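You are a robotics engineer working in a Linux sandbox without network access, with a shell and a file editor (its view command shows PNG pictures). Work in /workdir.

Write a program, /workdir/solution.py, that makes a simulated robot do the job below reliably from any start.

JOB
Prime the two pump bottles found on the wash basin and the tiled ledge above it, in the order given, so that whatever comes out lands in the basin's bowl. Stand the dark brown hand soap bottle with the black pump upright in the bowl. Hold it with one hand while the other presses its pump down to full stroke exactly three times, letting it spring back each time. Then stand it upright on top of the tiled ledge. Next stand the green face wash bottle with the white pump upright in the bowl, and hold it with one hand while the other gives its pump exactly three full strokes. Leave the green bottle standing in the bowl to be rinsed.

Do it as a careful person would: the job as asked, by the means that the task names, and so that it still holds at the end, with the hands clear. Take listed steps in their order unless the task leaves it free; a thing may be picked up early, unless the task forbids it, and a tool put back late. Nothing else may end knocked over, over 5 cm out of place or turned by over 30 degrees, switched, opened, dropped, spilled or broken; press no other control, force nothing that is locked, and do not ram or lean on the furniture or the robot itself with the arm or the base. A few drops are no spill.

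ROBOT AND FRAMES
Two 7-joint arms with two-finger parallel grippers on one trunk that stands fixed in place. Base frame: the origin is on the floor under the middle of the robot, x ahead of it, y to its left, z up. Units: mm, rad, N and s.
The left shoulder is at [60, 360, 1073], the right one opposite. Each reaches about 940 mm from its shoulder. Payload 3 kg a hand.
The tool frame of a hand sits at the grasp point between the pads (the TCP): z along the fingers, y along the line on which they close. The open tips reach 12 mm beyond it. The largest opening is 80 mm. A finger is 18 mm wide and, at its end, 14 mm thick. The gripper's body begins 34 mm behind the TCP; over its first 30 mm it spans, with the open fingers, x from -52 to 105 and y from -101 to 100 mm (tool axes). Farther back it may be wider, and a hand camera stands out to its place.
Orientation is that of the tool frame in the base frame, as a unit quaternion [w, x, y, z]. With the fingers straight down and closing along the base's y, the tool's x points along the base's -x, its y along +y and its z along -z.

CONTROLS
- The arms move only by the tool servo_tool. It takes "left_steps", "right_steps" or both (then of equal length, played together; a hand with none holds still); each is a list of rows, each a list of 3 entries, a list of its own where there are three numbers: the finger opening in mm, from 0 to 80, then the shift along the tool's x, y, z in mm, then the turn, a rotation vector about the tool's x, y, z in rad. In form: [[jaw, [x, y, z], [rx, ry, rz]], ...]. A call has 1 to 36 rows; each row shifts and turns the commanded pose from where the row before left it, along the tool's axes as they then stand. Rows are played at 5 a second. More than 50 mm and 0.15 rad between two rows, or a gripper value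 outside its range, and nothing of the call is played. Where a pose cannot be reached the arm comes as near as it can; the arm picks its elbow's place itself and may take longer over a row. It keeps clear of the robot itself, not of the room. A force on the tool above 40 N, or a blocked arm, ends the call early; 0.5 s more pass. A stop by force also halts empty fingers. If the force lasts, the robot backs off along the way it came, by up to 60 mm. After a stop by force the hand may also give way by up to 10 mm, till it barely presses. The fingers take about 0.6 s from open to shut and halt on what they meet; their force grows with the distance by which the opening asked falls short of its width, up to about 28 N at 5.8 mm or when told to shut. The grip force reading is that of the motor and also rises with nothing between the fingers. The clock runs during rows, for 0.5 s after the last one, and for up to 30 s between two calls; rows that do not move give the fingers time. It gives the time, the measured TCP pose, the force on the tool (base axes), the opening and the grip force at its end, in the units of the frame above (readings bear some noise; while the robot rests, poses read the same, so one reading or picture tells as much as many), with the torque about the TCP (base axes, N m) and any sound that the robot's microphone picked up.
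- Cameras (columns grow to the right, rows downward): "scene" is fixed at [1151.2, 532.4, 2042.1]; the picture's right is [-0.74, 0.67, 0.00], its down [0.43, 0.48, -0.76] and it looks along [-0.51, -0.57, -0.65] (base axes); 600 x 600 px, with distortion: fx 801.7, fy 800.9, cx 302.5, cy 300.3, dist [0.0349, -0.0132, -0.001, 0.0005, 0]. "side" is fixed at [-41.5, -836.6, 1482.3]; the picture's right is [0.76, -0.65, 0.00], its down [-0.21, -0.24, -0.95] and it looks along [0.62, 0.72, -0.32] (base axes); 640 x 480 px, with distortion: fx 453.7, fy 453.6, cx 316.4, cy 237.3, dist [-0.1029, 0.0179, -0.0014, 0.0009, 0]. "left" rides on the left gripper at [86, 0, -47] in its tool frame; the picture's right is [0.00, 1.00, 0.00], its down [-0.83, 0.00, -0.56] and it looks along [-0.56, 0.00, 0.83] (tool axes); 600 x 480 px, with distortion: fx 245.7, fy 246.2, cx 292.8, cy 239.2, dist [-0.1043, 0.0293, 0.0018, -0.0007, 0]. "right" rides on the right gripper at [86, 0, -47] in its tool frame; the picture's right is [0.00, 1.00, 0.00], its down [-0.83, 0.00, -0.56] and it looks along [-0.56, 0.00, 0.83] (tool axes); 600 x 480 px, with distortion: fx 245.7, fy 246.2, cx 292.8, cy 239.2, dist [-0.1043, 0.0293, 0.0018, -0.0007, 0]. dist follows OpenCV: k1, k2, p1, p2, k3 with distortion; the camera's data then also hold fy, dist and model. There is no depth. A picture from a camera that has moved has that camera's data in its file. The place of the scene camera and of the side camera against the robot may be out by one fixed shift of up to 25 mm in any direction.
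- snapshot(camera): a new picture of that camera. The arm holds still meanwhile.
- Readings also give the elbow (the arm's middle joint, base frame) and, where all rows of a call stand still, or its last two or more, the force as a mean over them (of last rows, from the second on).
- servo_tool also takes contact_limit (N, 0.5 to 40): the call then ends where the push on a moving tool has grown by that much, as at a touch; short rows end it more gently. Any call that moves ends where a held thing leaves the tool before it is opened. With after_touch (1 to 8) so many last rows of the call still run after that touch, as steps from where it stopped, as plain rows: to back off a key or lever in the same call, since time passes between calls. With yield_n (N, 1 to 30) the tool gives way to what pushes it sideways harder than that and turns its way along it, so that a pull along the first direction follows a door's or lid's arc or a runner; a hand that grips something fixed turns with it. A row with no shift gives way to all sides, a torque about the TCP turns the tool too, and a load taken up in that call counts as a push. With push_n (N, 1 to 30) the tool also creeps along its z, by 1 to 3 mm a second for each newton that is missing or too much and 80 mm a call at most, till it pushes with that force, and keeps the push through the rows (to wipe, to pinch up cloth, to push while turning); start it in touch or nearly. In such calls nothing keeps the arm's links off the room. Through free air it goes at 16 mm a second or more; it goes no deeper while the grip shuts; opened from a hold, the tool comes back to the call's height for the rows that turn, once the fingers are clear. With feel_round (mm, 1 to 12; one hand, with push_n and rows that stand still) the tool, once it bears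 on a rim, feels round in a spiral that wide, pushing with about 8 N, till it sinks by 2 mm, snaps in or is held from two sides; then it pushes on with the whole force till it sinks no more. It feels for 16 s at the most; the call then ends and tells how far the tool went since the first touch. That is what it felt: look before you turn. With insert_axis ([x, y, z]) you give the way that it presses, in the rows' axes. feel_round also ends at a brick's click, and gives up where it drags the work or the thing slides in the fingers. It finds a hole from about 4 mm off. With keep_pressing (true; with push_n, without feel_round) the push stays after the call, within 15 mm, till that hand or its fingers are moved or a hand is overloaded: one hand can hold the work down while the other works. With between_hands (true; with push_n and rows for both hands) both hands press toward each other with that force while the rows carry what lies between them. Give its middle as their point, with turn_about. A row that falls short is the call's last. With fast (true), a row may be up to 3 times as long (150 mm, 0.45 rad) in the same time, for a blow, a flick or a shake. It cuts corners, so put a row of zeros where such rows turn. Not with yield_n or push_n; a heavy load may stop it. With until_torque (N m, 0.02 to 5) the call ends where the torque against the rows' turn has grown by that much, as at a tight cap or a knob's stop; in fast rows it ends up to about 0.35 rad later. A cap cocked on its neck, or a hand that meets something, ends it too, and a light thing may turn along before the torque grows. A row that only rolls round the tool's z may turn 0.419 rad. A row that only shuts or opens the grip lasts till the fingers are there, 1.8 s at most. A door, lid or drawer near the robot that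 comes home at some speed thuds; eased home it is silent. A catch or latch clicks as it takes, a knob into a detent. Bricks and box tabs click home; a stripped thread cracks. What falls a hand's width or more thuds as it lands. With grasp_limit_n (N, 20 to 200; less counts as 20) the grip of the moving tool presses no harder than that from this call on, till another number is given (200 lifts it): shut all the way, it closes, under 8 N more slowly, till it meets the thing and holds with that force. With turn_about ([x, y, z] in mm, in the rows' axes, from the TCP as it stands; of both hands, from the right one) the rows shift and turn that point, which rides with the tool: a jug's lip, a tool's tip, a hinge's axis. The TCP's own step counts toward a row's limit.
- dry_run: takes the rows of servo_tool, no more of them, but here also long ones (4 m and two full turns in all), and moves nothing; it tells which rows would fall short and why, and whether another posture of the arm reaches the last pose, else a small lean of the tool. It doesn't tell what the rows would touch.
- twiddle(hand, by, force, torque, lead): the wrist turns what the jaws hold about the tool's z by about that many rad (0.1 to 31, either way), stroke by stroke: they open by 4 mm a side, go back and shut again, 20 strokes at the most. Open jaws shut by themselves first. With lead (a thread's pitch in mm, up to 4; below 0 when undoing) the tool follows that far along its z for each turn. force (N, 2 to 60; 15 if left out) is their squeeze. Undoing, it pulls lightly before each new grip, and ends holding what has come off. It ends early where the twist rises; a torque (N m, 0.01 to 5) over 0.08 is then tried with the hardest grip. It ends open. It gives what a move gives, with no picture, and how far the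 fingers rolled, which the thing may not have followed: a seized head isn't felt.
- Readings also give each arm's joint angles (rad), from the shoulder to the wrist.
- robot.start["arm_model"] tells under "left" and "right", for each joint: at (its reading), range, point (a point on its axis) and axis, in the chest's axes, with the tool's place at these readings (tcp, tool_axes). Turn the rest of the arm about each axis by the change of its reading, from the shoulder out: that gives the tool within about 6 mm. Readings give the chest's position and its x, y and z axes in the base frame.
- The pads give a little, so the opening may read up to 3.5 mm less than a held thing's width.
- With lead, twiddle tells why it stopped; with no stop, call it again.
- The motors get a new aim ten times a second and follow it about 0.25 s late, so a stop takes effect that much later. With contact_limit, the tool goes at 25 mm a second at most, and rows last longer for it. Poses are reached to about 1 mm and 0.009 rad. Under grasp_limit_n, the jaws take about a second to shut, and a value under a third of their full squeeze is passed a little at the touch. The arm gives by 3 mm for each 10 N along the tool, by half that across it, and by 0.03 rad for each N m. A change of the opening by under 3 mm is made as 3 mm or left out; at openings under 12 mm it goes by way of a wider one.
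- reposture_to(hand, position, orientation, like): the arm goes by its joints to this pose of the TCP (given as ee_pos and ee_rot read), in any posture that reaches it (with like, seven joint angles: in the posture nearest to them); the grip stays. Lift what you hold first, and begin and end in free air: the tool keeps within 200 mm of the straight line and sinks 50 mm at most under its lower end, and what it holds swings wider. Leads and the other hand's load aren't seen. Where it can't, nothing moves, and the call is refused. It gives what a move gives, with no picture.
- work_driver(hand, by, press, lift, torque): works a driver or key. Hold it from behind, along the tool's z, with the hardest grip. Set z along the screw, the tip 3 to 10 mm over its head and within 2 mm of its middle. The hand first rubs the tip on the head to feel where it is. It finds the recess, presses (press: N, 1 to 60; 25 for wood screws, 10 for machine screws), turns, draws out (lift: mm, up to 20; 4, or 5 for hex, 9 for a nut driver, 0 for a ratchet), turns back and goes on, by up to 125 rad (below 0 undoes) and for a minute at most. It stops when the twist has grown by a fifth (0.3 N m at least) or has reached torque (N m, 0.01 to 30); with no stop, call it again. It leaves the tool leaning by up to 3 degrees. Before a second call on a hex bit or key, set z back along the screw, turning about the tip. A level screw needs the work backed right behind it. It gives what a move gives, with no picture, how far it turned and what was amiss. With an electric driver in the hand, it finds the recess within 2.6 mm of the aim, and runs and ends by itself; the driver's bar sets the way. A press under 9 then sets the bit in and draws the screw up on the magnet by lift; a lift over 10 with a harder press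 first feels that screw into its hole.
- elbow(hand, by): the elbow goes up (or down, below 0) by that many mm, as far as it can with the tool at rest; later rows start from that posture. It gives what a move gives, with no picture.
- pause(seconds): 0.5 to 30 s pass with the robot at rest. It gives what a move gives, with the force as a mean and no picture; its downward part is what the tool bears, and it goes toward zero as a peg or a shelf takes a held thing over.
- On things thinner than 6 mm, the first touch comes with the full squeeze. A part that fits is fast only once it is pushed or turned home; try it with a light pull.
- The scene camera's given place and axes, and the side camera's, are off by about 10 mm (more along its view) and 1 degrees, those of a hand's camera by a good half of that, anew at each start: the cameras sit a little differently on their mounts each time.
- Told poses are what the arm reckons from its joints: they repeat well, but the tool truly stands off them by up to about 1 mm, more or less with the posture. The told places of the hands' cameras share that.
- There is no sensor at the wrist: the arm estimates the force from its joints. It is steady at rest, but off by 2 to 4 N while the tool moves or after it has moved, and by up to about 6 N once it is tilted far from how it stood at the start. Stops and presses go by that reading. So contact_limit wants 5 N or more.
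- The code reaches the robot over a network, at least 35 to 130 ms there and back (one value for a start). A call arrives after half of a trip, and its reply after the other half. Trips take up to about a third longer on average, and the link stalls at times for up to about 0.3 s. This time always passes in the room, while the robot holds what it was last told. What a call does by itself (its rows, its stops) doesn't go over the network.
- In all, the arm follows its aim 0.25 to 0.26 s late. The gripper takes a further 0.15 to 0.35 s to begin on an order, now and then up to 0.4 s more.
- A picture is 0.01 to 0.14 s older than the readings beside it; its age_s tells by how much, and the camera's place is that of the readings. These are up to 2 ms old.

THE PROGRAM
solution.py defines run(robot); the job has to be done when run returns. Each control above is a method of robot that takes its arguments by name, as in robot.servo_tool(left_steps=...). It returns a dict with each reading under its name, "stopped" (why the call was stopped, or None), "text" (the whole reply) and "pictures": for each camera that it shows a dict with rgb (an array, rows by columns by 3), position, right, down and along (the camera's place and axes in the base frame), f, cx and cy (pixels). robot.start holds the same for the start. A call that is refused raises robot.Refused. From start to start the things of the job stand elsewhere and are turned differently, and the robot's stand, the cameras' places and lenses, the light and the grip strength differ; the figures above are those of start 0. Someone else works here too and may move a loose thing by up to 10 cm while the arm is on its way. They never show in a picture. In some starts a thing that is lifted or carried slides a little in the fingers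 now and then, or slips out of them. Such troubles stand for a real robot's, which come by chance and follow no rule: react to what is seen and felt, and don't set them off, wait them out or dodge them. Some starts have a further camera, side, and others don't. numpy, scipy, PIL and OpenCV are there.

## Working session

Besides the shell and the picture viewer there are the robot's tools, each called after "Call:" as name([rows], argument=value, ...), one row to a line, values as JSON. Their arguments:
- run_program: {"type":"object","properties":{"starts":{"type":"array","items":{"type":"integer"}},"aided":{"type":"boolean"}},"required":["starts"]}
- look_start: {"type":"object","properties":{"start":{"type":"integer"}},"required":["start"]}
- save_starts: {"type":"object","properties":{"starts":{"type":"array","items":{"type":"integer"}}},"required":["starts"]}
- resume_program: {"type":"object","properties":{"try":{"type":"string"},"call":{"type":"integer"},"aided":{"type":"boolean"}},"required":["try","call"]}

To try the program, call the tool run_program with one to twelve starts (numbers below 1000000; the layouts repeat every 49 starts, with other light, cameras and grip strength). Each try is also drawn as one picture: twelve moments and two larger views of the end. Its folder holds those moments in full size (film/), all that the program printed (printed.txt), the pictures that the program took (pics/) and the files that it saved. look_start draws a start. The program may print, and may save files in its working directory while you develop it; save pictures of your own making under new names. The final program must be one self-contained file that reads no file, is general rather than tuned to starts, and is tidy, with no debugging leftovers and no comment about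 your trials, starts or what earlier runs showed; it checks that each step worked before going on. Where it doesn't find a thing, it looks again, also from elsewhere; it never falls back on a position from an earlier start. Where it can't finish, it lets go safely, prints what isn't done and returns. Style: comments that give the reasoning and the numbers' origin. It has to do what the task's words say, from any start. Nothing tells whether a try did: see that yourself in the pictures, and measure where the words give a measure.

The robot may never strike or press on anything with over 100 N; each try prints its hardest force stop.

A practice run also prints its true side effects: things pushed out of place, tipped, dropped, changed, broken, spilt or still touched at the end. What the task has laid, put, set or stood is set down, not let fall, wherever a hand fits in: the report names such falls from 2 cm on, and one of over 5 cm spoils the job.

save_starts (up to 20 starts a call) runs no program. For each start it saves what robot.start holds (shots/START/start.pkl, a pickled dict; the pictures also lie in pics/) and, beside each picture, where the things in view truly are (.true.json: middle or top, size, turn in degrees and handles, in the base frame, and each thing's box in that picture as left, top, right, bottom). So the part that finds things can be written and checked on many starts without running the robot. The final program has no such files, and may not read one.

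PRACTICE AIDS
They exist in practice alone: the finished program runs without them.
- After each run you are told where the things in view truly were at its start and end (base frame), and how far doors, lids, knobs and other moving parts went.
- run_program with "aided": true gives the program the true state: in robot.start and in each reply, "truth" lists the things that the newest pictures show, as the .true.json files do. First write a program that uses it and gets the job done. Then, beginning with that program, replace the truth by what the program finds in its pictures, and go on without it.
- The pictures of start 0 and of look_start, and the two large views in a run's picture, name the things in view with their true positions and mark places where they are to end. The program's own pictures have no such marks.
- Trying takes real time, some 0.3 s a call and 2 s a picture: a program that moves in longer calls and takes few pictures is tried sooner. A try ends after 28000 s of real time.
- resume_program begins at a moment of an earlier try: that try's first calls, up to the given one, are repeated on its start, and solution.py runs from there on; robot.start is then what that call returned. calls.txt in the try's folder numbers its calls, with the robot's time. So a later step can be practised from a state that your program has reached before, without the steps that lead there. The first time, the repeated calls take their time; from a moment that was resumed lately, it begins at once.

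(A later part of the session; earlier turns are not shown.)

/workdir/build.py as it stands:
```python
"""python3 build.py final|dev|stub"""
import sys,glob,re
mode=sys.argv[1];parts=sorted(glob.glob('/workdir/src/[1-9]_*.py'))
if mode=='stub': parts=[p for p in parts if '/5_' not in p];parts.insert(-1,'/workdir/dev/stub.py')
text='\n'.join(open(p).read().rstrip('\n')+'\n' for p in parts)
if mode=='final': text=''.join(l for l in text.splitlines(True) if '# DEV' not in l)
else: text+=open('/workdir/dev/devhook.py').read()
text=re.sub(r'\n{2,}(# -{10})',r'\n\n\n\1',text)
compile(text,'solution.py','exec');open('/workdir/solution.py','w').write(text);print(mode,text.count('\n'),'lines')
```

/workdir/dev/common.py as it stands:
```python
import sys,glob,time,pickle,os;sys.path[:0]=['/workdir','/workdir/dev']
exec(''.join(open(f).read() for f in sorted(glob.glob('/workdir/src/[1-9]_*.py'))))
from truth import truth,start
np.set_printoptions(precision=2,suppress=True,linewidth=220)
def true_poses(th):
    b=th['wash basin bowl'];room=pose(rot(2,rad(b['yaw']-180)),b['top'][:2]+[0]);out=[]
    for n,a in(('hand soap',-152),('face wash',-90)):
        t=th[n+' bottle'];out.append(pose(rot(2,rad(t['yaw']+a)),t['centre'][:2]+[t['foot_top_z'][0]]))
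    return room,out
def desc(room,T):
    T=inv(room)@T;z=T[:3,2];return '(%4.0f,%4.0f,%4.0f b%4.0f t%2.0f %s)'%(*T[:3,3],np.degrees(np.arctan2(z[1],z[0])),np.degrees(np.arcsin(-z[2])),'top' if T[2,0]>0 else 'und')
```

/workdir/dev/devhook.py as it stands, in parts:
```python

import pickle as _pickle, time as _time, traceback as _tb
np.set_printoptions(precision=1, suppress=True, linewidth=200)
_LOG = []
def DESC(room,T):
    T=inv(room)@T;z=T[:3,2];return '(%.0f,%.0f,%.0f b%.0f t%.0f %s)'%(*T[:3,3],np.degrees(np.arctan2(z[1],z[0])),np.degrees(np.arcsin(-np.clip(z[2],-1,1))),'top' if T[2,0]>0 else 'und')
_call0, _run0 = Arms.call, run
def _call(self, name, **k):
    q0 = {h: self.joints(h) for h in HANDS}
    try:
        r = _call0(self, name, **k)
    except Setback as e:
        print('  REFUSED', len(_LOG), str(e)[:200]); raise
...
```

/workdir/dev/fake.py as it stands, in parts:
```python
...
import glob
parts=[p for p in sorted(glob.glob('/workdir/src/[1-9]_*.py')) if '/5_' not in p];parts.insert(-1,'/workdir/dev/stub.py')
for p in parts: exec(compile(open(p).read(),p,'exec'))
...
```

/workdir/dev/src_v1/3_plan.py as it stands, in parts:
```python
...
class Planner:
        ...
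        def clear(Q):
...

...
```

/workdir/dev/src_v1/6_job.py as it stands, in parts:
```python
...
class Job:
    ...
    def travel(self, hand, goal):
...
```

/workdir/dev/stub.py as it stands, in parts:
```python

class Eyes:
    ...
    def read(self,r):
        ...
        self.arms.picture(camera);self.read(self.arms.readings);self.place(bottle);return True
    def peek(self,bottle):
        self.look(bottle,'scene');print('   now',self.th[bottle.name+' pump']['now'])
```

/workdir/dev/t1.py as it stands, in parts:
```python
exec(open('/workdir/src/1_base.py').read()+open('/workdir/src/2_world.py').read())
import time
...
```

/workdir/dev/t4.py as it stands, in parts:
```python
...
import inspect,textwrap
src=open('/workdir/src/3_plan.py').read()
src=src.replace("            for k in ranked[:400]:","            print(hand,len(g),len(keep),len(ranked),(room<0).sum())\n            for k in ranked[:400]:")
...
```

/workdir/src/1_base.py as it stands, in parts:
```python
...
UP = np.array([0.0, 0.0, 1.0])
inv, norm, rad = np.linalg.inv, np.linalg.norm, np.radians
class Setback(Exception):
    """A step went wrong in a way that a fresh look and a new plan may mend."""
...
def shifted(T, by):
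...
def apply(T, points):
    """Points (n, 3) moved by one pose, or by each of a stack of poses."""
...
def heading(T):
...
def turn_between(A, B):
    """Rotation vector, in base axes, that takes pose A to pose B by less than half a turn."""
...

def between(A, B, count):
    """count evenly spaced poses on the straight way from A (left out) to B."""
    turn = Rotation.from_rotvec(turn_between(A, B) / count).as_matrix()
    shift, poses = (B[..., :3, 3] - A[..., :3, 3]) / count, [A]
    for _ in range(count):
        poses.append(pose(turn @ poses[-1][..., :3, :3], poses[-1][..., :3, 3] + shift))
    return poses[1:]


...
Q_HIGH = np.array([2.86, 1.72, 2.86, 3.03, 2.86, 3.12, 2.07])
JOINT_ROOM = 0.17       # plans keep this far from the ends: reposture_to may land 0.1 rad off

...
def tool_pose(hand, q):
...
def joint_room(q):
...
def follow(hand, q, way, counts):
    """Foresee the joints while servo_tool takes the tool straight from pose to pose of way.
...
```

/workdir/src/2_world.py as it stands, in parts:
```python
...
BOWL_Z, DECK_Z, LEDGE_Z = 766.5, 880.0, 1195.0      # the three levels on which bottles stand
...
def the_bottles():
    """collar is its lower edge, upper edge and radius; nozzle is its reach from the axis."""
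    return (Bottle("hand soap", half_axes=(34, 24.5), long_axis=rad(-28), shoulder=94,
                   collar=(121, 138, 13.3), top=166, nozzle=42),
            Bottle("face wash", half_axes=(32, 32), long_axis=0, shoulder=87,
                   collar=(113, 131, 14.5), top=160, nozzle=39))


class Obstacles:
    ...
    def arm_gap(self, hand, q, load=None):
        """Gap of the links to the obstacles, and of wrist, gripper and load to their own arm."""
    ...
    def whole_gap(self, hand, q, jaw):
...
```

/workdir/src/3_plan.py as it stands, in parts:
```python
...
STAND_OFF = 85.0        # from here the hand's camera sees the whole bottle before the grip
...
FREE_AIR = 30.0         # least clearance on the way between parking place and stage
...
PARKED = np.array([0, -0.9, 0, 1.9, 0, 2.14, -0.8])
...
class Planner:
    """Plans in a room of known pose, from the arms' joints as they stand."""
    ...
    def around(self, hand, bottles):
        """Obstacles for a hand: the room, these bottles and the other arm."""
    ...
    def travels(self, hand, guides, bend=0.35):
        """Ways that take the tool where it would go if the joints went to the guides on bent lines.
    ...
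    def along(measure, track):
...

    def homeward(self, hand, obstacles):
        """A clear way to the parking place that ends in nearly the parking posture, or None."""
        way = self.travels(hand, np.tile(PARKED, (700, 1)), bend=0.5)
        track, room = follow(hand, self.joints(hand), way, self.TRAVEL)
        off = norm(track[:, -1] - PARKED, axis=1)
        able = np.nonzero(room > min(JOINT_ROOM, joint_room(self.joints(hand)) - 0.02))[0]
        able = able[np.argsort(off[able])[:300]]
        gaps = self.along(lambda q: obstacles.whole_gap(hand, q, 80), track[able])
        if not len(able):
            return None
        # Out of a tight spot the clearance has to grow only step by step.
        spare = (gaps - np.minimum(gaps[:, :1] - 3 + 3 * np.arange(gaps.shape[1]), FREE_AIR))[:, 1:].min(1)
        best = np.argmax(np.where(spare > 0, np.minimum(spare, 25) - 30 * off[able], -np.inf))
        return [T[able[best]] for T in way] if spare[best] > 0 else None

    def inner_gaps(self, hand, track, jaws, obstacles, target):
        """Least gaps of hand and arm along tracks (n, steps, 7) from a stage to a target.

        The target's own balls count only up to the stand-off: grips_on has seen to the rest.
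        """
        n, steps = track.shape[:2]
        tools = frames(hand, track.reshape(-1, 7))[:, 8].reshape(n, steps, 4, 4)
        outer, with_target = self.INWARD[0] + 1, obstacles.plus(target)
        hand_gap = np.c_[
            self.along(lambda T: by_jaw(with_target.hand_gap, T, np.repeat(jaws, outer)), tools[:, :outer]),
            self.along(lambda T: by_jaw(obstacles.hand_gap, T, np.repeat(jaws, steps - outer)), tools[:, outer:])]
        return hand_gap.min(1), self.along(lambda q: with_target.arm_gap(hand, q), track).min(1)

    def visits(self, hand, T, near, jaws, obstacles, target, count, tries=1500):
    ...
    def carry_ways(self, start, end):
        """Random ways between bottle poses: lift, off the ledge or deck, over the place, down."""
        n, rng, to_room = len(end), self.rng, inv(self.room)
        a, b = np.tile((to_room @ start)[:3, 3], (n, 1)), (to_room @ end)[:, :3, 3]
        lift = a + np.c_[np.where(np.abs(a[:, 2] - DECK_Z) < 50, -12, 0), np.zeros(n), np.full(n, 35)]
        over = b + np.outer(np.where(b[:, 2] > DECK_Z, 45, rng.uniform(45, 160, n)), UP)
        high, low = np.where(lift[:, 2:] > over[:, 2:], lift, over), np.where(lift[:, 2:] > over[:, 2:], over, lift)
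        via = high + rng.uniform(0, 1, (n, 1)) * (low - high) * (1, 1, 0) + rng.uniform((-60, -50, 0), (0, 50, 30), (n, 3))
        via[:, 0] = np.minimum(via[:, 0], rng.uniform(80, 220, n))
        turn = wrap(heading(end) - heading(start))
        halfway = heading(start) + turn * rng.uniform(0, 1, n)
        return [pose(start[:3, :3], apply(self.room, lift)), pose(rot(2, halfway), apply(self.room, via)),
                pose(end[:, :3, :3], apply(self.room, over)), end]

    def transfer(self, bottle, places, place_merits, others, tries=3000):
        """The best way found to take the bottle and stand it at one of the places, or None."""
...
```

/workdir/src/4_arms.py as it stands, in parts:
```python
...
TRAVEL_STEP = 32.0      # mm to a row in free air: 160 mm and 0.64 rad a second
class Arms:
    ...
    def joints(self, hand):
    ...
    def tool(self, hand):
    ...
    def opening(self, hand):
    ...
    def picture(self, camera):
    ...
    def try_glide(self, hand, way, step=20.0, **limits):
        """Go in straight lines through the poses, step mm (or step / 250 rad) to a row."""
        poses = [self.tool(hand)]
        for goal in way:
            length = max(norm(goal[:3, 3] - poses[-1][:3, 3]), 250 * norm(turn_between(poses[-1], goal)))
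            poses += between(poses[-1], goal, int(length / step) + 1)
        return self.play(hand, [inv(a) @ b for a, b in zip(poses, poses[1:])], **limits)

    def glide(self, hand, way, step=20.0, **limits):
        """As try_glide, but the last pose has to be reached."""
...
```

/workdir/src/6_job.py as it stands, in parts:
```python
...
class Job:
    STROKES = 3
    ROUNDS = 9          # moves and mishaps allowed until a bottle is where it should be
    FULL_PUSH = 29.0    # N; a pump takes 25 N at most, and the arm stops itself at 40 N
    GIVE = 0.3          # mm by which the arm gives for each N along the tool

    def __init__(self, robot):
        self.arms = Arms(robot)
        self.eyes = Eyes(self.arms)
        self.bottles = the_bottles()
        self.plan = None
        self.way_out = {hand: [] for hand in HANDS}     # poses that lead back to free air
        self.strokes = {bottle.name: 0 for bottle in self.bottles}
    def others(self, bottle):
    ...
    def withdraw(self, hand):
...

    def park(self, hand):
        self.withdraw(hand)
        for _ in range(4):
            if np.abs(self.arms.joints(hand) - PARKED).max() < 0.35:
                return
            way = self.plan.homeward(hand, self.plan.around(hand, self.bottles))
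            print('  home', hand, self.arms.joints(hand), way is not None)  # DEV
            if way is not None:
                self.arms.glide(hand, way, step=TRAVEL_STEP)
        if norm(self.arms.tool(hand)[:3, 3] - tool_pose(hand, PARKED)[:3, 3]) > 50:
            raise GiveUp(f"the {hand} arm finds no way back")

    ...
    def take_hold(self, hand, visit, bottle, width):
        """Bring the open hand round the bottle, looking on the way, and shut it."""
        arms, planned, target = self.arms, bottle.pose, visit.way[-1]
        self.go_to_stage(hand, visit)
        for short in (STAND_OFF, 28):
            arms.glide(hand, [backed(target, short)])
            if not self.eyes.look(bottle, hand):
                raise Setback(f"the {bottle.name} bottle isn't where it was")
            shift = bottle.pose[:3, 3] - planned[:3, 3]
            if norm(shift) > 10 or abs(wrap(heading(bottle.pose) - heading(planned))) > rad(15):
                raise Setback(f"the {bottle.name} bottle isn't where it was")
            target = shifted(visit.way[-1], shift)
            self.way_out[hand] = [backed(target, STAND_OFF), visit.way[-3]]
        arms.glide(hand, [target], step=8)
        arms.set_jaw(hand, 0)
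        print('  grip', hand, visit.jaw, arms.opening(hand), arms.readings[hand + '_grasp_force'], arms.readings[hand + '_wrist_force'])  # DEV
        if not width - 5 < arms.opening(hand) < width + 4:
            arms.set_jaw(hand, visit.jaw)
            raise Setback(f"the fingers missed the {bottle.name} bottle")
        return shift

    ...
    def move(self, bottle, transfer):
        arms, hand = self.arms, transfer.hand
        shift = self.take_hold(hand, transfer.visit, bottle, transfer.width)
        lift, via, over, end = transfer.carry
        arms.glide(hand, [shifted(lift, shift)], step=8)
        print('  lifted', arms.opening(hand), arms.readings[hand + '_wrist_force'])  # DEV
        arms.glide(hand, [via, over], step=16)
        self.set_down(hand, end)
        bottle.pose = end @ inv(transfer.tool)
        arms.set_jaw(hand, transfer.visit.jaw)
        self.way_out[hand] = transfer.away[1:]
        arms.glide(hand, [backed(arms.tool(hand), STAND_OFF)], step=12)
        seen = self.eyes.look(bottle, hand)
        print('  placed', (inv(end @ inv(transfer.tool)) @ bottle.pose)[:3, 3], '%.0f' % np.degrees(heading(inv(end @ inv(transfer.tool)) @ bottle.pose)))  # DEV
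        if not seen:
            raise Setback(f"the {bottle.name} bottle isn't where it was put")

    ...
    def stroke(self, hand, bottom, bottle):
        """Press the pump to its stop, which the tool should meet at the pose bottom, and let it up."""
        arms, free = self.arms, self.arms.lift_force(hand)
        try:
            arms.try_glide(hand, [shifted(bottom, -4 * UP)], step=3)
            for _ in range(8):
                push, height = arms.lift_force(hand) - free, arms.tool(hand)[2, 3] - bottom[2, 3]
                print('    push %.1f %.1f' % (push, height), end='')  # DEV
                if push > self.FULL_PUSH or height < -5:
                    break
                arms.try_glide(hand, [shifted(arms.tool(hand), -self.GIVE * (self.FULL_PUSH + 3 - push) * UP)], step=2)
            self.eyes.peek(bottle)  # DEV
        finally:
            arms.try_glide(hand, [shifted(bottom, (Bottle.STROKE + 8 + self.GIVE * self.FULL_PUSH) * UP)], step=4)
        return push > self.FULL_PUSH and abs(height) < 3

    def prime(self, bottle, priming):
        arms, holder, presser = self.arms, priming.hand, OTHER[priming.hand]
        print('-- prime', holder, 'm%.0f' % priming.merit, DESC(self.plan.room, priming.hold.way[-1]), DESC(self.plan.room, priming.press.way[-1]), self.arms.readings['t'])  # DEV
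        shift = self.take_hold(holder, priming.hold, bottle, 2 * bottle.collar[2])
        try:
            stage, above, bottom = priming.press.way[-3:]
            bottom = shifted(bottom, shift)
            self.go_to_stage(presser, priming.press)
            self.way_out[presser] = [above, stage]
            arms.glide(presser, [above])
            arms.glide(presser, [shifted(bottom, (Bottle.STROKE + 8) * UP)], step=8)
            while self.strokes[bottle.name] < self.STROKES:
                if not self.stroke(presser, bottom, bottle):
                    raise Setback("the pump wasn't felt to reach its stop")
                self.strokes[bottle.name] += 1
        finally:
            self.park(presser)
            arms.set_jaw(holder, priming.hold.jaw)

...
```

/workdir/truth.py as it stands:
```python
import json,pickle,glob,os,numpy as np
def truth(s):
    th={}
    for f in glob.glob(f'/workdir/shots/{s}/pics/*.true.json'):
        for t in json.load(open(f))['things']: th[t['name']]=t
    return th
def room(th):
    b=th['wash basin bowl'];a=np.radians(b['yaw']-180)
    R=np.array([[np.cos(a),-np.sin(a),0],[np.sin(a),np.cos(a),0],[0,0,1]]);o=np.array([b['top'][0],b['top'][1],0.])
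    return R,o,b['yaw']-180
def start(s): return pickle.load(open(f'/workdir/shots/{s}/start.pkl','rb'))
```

View /workdir/view/a.png

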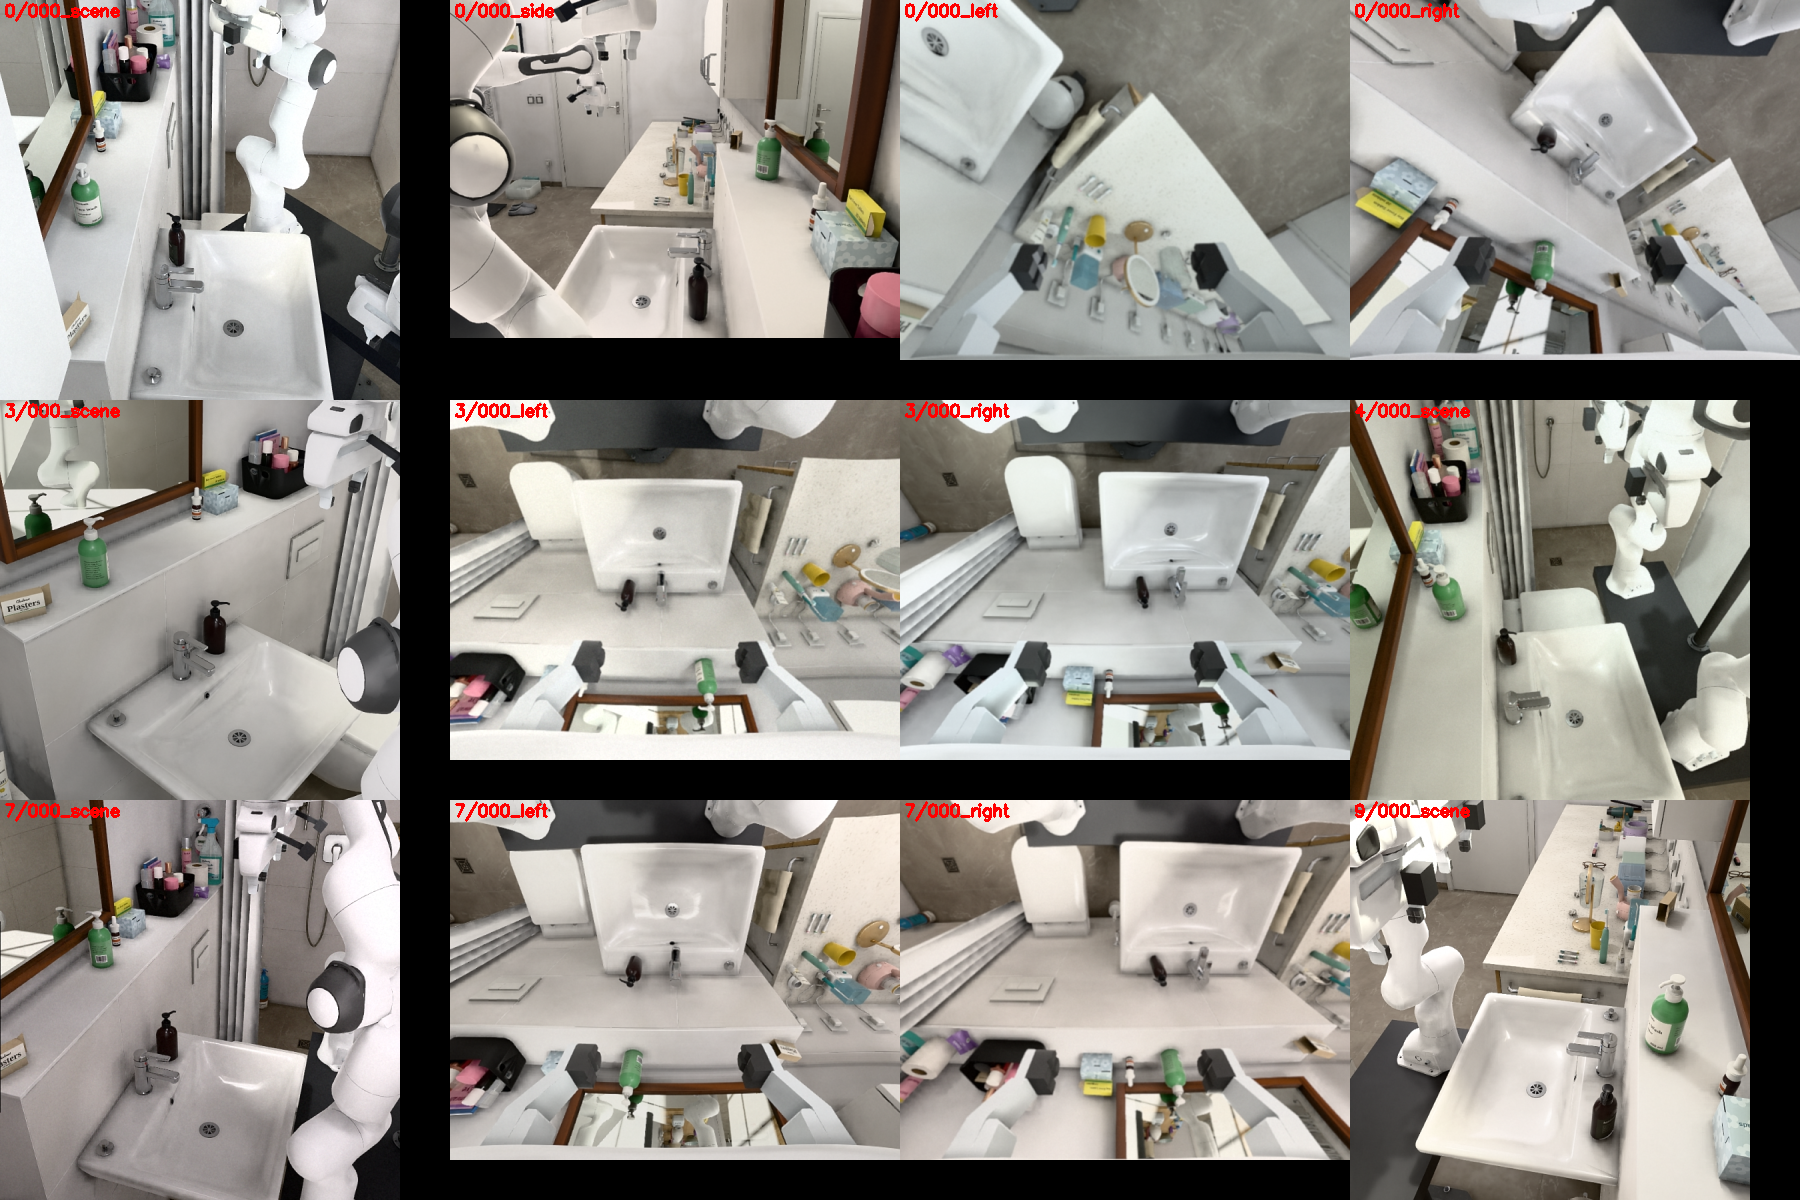

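```bash
cd /workdir && export OMP_NUM_THREADS=1; (timeout 200 python3 dev/fake.py -v 28 | cut -c1-220 > view/g0.txt &) ; timeout 200 python3 dev/fake.py -v 19 | grep -v push | cut -c1-220 | tail -32; cat view/g0.txt; python3 - <<'E'
exec(open('/workdir/dev/common.py').read())
print(tool_pose('right',PARKED),tool_pose('left',PARKED))
for s in (1,28,19,5,34):
    room,B=true_poses(truth(s));print(s,room[:2,3],np.degrees(heading(room)),[(apply(inv(room),b[:3,3]),np.degrees(heading(inv(room)@b)).round()) for b in B])
E
```

```text
  placed [ 0.8 -0.1  0. ] -0
  home left [ 0.9 -0.1  0.3  2.5 -0.7  1.5 -0.6] True
-- prime right m142 (-30,53,899 b100 t10 und) (-30,56,934 b80 t90 und) 52.7
  stage right off 0.18 merit 53
  grip right 58 26.6 30 [ 0.8 -0.   0.1]
  stage left off 0.00 merit 54
  home left [-0.3 -1.1  0.6  2.7  0.5  1.5  1.3] True
  home right [ 1.2  0.1 -0.4  2.5  2.   1.1 -2.6] True
-- move hand soap left m123 (-31,53,900 b80 t20 top) (344,177,1328 b70 t20 top) 118.8
  stage left off 0.12 merit 60
  grip left 58.0 26.6 30 [-0.3  0.3  0.6]
  lifted 26.6 [-0.1 -0.4  0.6]
  down the force on the tool changed [ 0.1  0.4 -0.5] [-0.2 -0.2 -0.6] 26.6
  placed [ 0.2 -0.3  0. ] -0
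  home left [-0.2  0.2  0.9  1.3 -1.4  1.9 -1.6] True
-- move face wash left m116 (371,-155,1321 b10 t20 top) (-39,-2,892 b120 t20 top) 159.8
  stage left off 0.29 merit 60
Trying again: the left arm took up another posture than planned
  home left [-0.   0.1  0.8  1.4 -1.2  1.  -1.9] True
-- move face wash right m117 (372,-156,1321 b30 t40 top) (-32,54,893 b20 t40 top) 174.0
  stage right off 0.20 merit 58
  grip right 58.0 29.0 30 [ 0.4  0.6 -0.2]
  lifted 29.0 [-1.1  0.2  0.9]
  down the force on the tool changed [-0.2  0.4 -0.7] [ 0.8  0.1 -0.1] 29.0
  placed [0.  0.6 0. ] -0
  home right [-0.3 -0.7  1.5  2.5 -0.2  0.2 -1.9] True
-- prime right m140 (-30,52,892 b110 t10 und) (-31,55,928 b-50 t90 top) 223.9
  stage right off 0.13 merit 51
  grip right 58 29.0 30 [ 1.  -0.7 -0.6]
  stage left off 0.00 merit 53
  home left [ 1.1 -0.8 -0.6  2.8 -0.5  1.1 -3.1] True
  home right [ 0.3  0.2  0.4  2.3  1.8  1.1 -2.5] True
  home left [ 0.5 -0.2  0.2  1.   0.   2.3  0.7] True
  home right [ 0.6 -0.1  0.2  0.9  0.   2.3  0.8] True
  SPARE
-- move hand soap left m66 (242,-225,1012 b-0 t-0 top) (220,-232,1012 b50 t-0 top) 14.9
  stage left off 0.10 merit 60
  grip left 58.0 26.6 30 [ 0.6 -1.4 -0.7]
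  lifted 26.6 [-0.4 -1.3 -1. ]
  down the force on the tool changed [-0.1 -0.2 -0.3] [0.8 0.2 0.1] 26.6
  placed [-0.1  0.3  0. ] -0
  home left [ 0.8  1.   0.8  1.3 -1.8  2.3 -1. ] True
-- move hand soap left m97 (220,-228,1014 b-40 t30 top) (-28,57,900 b-130 t30 top) 55.7
  stage left off 0.02 merit 57
  grip left 58.0 26.6 30 [ 0.2  0.7 -0.5]
  lifted 26.6 [ 0.8 -0.3 -0.2]
  down the force on the tool changed [-0.2 -0.3  0.5] [-0.7  0.2 -0.1] 26.6
  placed [1.  0.3 0. ] 0
  home left [-1.9  0.6  1.7  2.6  0.3  1.4  0.8] False
  home left [-1.9  0.6  1.7  2.6  0.3  1.4  0.8] False
  home left [-1.9  0.6  1.7  2.6  0.3  1.4  0.8] False
  home left [-1.9  0.6  1.7  2.6  0.3  1.4  0.8] False
Not finished: the left arm finds no way back
[[  -0.7    -0.72    0.    230.63]
 [  -0.72    0.7    -0.   -360.  ]
 [  -0.     -0.     -1.   1404.09]
 [   0.      0.      0.      1.  ]] [[  -0.7     0.72    0.    230.63]
 [   0.72    0.7     0.    360.  ]
 [  -0.      0.     -1.   1404.09]
 [   0.      0.      0.      1.  ]]
1 [360. 205.] 1.4033418597069752e-14 [(array([ 243., -155.,  880.]), np.float64(83.0)), (array([ 413.,   99., 1195.]), np.float64(-9.0))]
28 [360. 155.] 1.4033418597069752e-14 [(array([ 245., -225.,  880.]), np.float64(180.0)), (array([ 350.,  -53., 1195.]), np.float64(8.0))]
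19 [410. 155.] 0.0 [(array([228., -48., 880.]), np.float64(96.0)), (array([ 374., -155., 1195.]), np.float64(110.0))]
5 [ 400. -110.] -45.0 [(array([ 210.01, -171.83,  880.  ]), np.float64(170.0)), (array([ 327.39, -228.4 , 1195.  ]), np.float64(-29.0))]
34 [360. 105.] 0.0 [(array([ 235., -245.,  880.]), np.float64(-44.0)), (array([ 323.,   60., 1195.]), np.float64(81.0))]Traceback (most recent call last):
  File "/workdir/dev/fake.py", line 78, in <module>
    print(n,'OK' if ok else 'FAIL','t%.0f cpu%.0f calls%d'%(f.t,time.time()-t,f.calls),'gap',f.worst,' '.join(__import__('re').findall(r' m(-?\d+) ',o)),'off',max(__import__('re').findall(r'off (\S+)',o)),[l.strip()[:70] for l in o.splitlines() if l[:3] in('Try','Not') or 'SPARE' in l or 'END' in l],flush=True)
                                                                                                                                                               ~~~^^^^^^^^^^^^^^^^^^^^^^^^^^^^^^^^^^^^^^^^^^
ValueError: max() iterable argument is empty
Traceback (most recent call last):
  File "/workdir/dev/fake.py", line 78, in <module>
    print(n,'OK' if ok else 'FAIL','t%.0f cpu%.0f calls%d'%(f.t,time.time()-t,f.calls),'gap',f.worst,' '.join(__import__('re').findall(r' m(-?\d+) ',o)),'off',max(__import__('re').findall(r'off (\S+)',o)),[l.strip()[:70] for l in o.splitlines() if l[:3] in('Try','Not') or 'SPARE' in l or 'END' in l],flush=True)
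                                                                                                                                                               ~~~^^^^^^^^^^^^^^^^^^^^^^^^^^^^^^^^^^^^^^^^^^
ValueError: max() iterable argument is empty
```

```bash
cd /workdir && grep -h push runs/012_start*/printed.txt | cut -c1-200 | head -30; python3 - <<'E'
import re
def sub(f,a,b):
    s=open(f).read();assert s.count(a)==1,(f,a,s.count(a));open(f,'w').write(s.replace(a,b))
sub('src/1_base.py',"plans keep this far from the ends: reposture_to may land 0.1 rad off","plans keep this far from the ends, since the arm may stray from the foreseen posture")
sub('src/2_world.py',"top=166, nozzle=42","top=168, nozzle=42")
s=open('src/3_plan.py').read()
a=s.index("    def homeward(");b=s.index("    def inner_gaps(")
s=s[:a]+'''    def homeward(self, hand, obstacles):
        """A clear way to the parking place or, failing that, a part of the way there; else None."""
        start = self.joints(hand)
        for part in (1, 0.5, 0.2):
            guides = start + part * (PARKED - start) + self.rng.normal(0, 0.3, (700, 7)) * (part < 1)
            way = self.travels(hand, guides, bend=0.5 * part)
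            track, room = follow(hand, start, way, self.TRAVEL)
            off = norm(track[:, -1] - PARKED, axis=1)
            able = np.nonzero(room > min(JOINT_ROOM, joint_room(start) - 0.02))[0]
            able = able[np.argsort(off[able])[:300]]
            if not len(able):
                continue
            gaps = self.along(lambda q: obstacles.whole_gap(hand, q, 80), track[able])
            # Out of a tight spot the clearance has to grow only step by step.
            spare = (gaps - np.minimum(gaps[:, :1] - 3 + 3 * np.arange(gaps.shape[1]), FREE_AIR))[:, 1:].min(1)
            merit = np.minimum(spare, 25) - 30 * off[able] + 20 * np.minimum(room[able], 0.55)
            best = np.argmax(np.where(spare > 0, merit, -np.inf))
            if spare[best] > 0:
                return [T[able[best]] for T in way]
        return None

    def arm_fits(self, hand, way, obstacles):
        """Whether the arm, from its joints as they stand, can follow the way and stays clear."""
        counts = [int(span(a, b) / 25) + 1 for a, b in zip([tool_pose(hand, self.joints(hand))] + way, way)]
        track, room = follow(hand, self.joints(hand), [T[None] for T in way], counts)
        return room[0] > 0.03 and obstacles.arm_gap(hand, track[0, 1:]).min() > 0

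'''+s[b:]
open('src/3_plan.py','w').write(s)
sub('src/3_plan.py',"lift = a + np.c_[np.where(np.abs(a[:, 2] - DECK_Z) < 50, -12, 0), np.zeros(n), np.full(n, 35)]","lift = a + (-12 if a[0, 2] > DECK_Z - 50 else 0, 0, 35)")
sub('src/1_base.py','''def between(A, B, count):''','''def span(A, B):
    """Length of the way between two poses; a turn of 1 rad counts as 250 mm."""
    return max(norm(B[:3, 3] - A[:3, 3]), 250 * norm(turn_between(A, B)))


def between(A, B, count):''')
sub('src/4_arms.py','''            length = max(norm(goal[:3, 3] - poses[-1][:3, 3]), 250 * norm(turn_between(poses[-1], goal)))
            poses += between(poses[-1], goal, int(length / step) + 1)''','''            poses += between(poses[-1], goal, int(span(poses[-1], goal) / step) + 1)''')
s=open('src/6_job.py').read()
a=s.index("    def park(");b=s.index("        for short in (STAND_OFF, 28):")
s=s[:a]+'''    def travel(self, hand, way, obstacles, then=()):
        """Go through free air, checking after every two legs that the rest, and what follows then, still fits."""
        for i in range(0, len(way), 2):
            self.arms.glide(hand, way[i:i + 2], step=TRAVEL_STEP)
            rest = way[i + 2:] + list(then)
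            if rest and not self.plan.arm_fits(hand, rest, obstacles):
                raise Setback(f"the {hand} arm strays from the posture that was foreseen")

    def park(self, hand):
        self.withdraw(hand)
        obstacles = self.plan.around(hand, self.bottles)
        for _ in range(4):
            if np.abs(self.arms.joints(hand) - PARKED).max() < 0.35:
                return
            way = self.plan.homeward(hand, obstacles)
            print('  home', hand, self.arms.joints(hand), way is not None)  # DEV
            if way is not None:
                self.travel(hand, way, obstacles)
                self.eyes.peek(hand)  # DEV
        if norm(self.arms.tool(hand)[:3, 3] - tool_pose(hand, PARKED)[:3, 3]) > 50:
            raise Setback(f"the {hand} arm finds no way back")

    def go_to_stage(self, hand, visit, bottle, then=()):
        self.arms.jaw[hand] = float(visit.jaw)
        self.travel(hand, list(visit.way[:-2]), self.plan.around(hand, self.others(bottle)), [*visit.way[-2:], *then])
        print('  stage', hand, 'off %.2f' % np.abs(self.arms.joints(hand) - visit.track[sum(Planner.TRAVEL)]).max(), 'merit %.0f' % visit.merit)  # DEV
        self.eyes.peek(hand, 'scene')  # DEV

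    def take_hold(self, hand, visit, bottle, width, then=()):
        """Bring the open hand round the bottle, looking on the way, and shut it."""
        arms, planned, target = self.arms, bottle.pose, visit.way[-1]
        self.go_to_stage(hand, visit, bottle, then)
        self.way_out[hand] = [visit.way[-3]]
'''+s[b:]
s=s.replace("self.take_hold(hand, transfer.visit, bottle, transfer.width)","self.take_hold(hand, transfer.visit, bottle, transfer.width, transfer.carry + transfer.away)")
s=s.replace("self.go_to_stage(presser, priming.press)","self.go_to_stage(presser, priming.press, bottle)")
s=s.replace("        arms.glide(hand, [via, over], step=16)\n","        self.eyes.peek(hand)  # DEV\n        arms.glide(hand, [via, over], step=16)\n        print('  over', arms.opening(hand), arms.readings[hand + '_wrist_force'])  # DEV\n        self.eyes.peek(hand, 'scene')  # DEV\n")
s=s.replace("            self.eyes.peek(bottle)  # DEV\n","            print()  # DEV\n").replace("abs(height) < 3","abs(height) < 5").replace("GIVE = 0.3 ","GIVE = 0.4 ").replace("shifted(bottom, -4 * UP)","shifted(bottom, -6 * UP)")
s=s.replace("                self.strokes[bottle.name] += 1\n","                self.strokes[bottle.name] += 1\n            self.eyes.peek(holder, presser)  # DEV\n")
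open('src/6_job.py','w').write(s)
s=open('dev/stub.py').read()
s=s[:s.index("    def peek(")]+'''    def peek(self,*cams):
        for c in cams:
            self.arms.picture(c);old=dict(self.th);self.read(self.arms.readings)
            for n in('hand soap bottle','face wash bottle'):
                t=self.th[n]
                if norm(np.subtract(t['centre'],old[n]['centre']))>3 or t['tilt']>3: print('   ',c,n[:9],t['centre'],t['yaw'],t['tilt'])
'''
open('dev/stub.py','w').write(s)
sub('dev/fake.py',"findall(r'off (\\S+)',o))","findall(r'off (\\S+)',o)+['0'])")
E
export OMP_NUM_THREADS=1; (timeout 400 python3 dev/fake.py 28 1 3 > view/g0.txt &) ; timeout 400 python3 dev/fake.py 19 34 9 8| cut -c1-320; cat view/g0.txt| cut -c1-320
```

```text
    push 17.9 2.8    push 29.1 2.7   now 11.0
    push 19.5 2.6    push 30.1 2.5   now 11.0
    push 16.7 2.7    push 28.4 2.6    push 31.0 2.6   now 11.0
    push 17.0 1.8    push 24.0 -0.4    push 30.9 -0.5   now 11.0
    push 16.6 1.9    push 23.0 -0.4    push 29.4 -0.4   now 11.0
    push 16.3 1.9    push 21.7 -0.6    push 28.2 -0.6    push 33.5 -0.6   now 11.0
    push 15.7 4.9    push 19.2 3.0    push 23.5 1.8    push 27.5 1.8    push 29.0 1.8    push 30.3 1.8   now 11.0
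    push 12.9 3.7    push 19.2 1.9    push 23.5 1.8    push 28.3 1.8    push 29.6 1.8   now 11.0
    push 11.2 3.5    push 19.8 1.9    push 24.5 1.8    push 27.5 1.8    push 30.7 1.8   now 11.0
    push 9.4 4.0    push 14.8 0.6    push 22.1 0.4    push 26.3 0.4    push 29.2 0.3   now 11.0
    push 9.5 2.5    push 15.5 0.4    push 22.6 0.2    push 26.5 0.2    push 29.4 0.2   now 11.0
    push 7.9 1.8    push 16.4 0.4    push 21.6 0.3    push 27.5 0.2    push 28.1 0.2    push 29.9 0.2   now 11.0
    push 13.4 3.3    push 24.7 2.4    push 29.0 2.4    push 30.7 2.3   now 11.0
    push 14.0 2.9    push 24.6 2.4    push 29.0 2.4    push 31.1 2.1   now 11.0
    push 16.3 2.4    push 27.2 2.3    push 29.0 2.2    push 31.0 2.2   now 11.0
    push 17.0 2.9    push 21.4 0.4    push 27.6 0.2    push 32.5 0.2   now 11.0
    push 16.3 3.8    push 20.1 1.1    push 26.1 0.1    push 30.2 0.1   now 11.0
    push 18.8 3.2    push 23.3 0.9    push 28.2 0.3    push 30.4 0.3   now 11.0
    push 15.6 4.3    push 23.7 3.5    push 27.0 3.5    push 31.1 3.5   now 11.0
    push 18.5 4.1    push 27.1 4.0    push 31.1 3.9   now 11.0
    push 16.7 3.9    push 24.4 3.8    push 31.6 3.8   now 11.0
    push 15.1 4.4    push 21.1 2.8    push 28.3 2.7    push 30.1 3.0   now 11.0
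    push 15.1 4.7    push 23.2 3.3    push 28.6 3.2    push 30.5 3.2   now 11.0
    push 16.2 4.6    push 25.0 3.6    push 28.7 3.5    push 30.8 3.5   now 11.0
    push 15.1 3.9    push 24.6 3.2    push 27.4 3.2    push 30.0 3.2   now 11.0
19 OK t280 cpu59 calls119 gap (8.4, 77) 95 141 123 116 137 off 0.04 []
34 OK t306 cpu59 calls119 gap (9.7, 77) 115 138 120 121 139 off 0.18 []
9 OK t285 cpu46 calls119 gap (4.6, 12) 96 139 106 99 134 off 0.13 []
8 OK t294 cpu56 calls119 gap (6.0, 12) 113 141 119 109 141 off 0.07 []
28 OK t332 cpu69 calls136 gap (6.5, 12) 54 113 135 120 111 138 off 0.10 ['SPARE']
1 OK t276 cpu51 calls119 gap (7.4, 59) 113 138 119 102 133 off 0.17 []
3 OK t286 cpu62 calls119 gap (4.3, 11) 106 144 122 114 141 off 0.07 []
```

```bash
cd /workdir && df -h . | tail -1; python3 build.py stub
```

```text
/dev/vda        252G  2.0G   80G   3% /
stub 1057 lines
```

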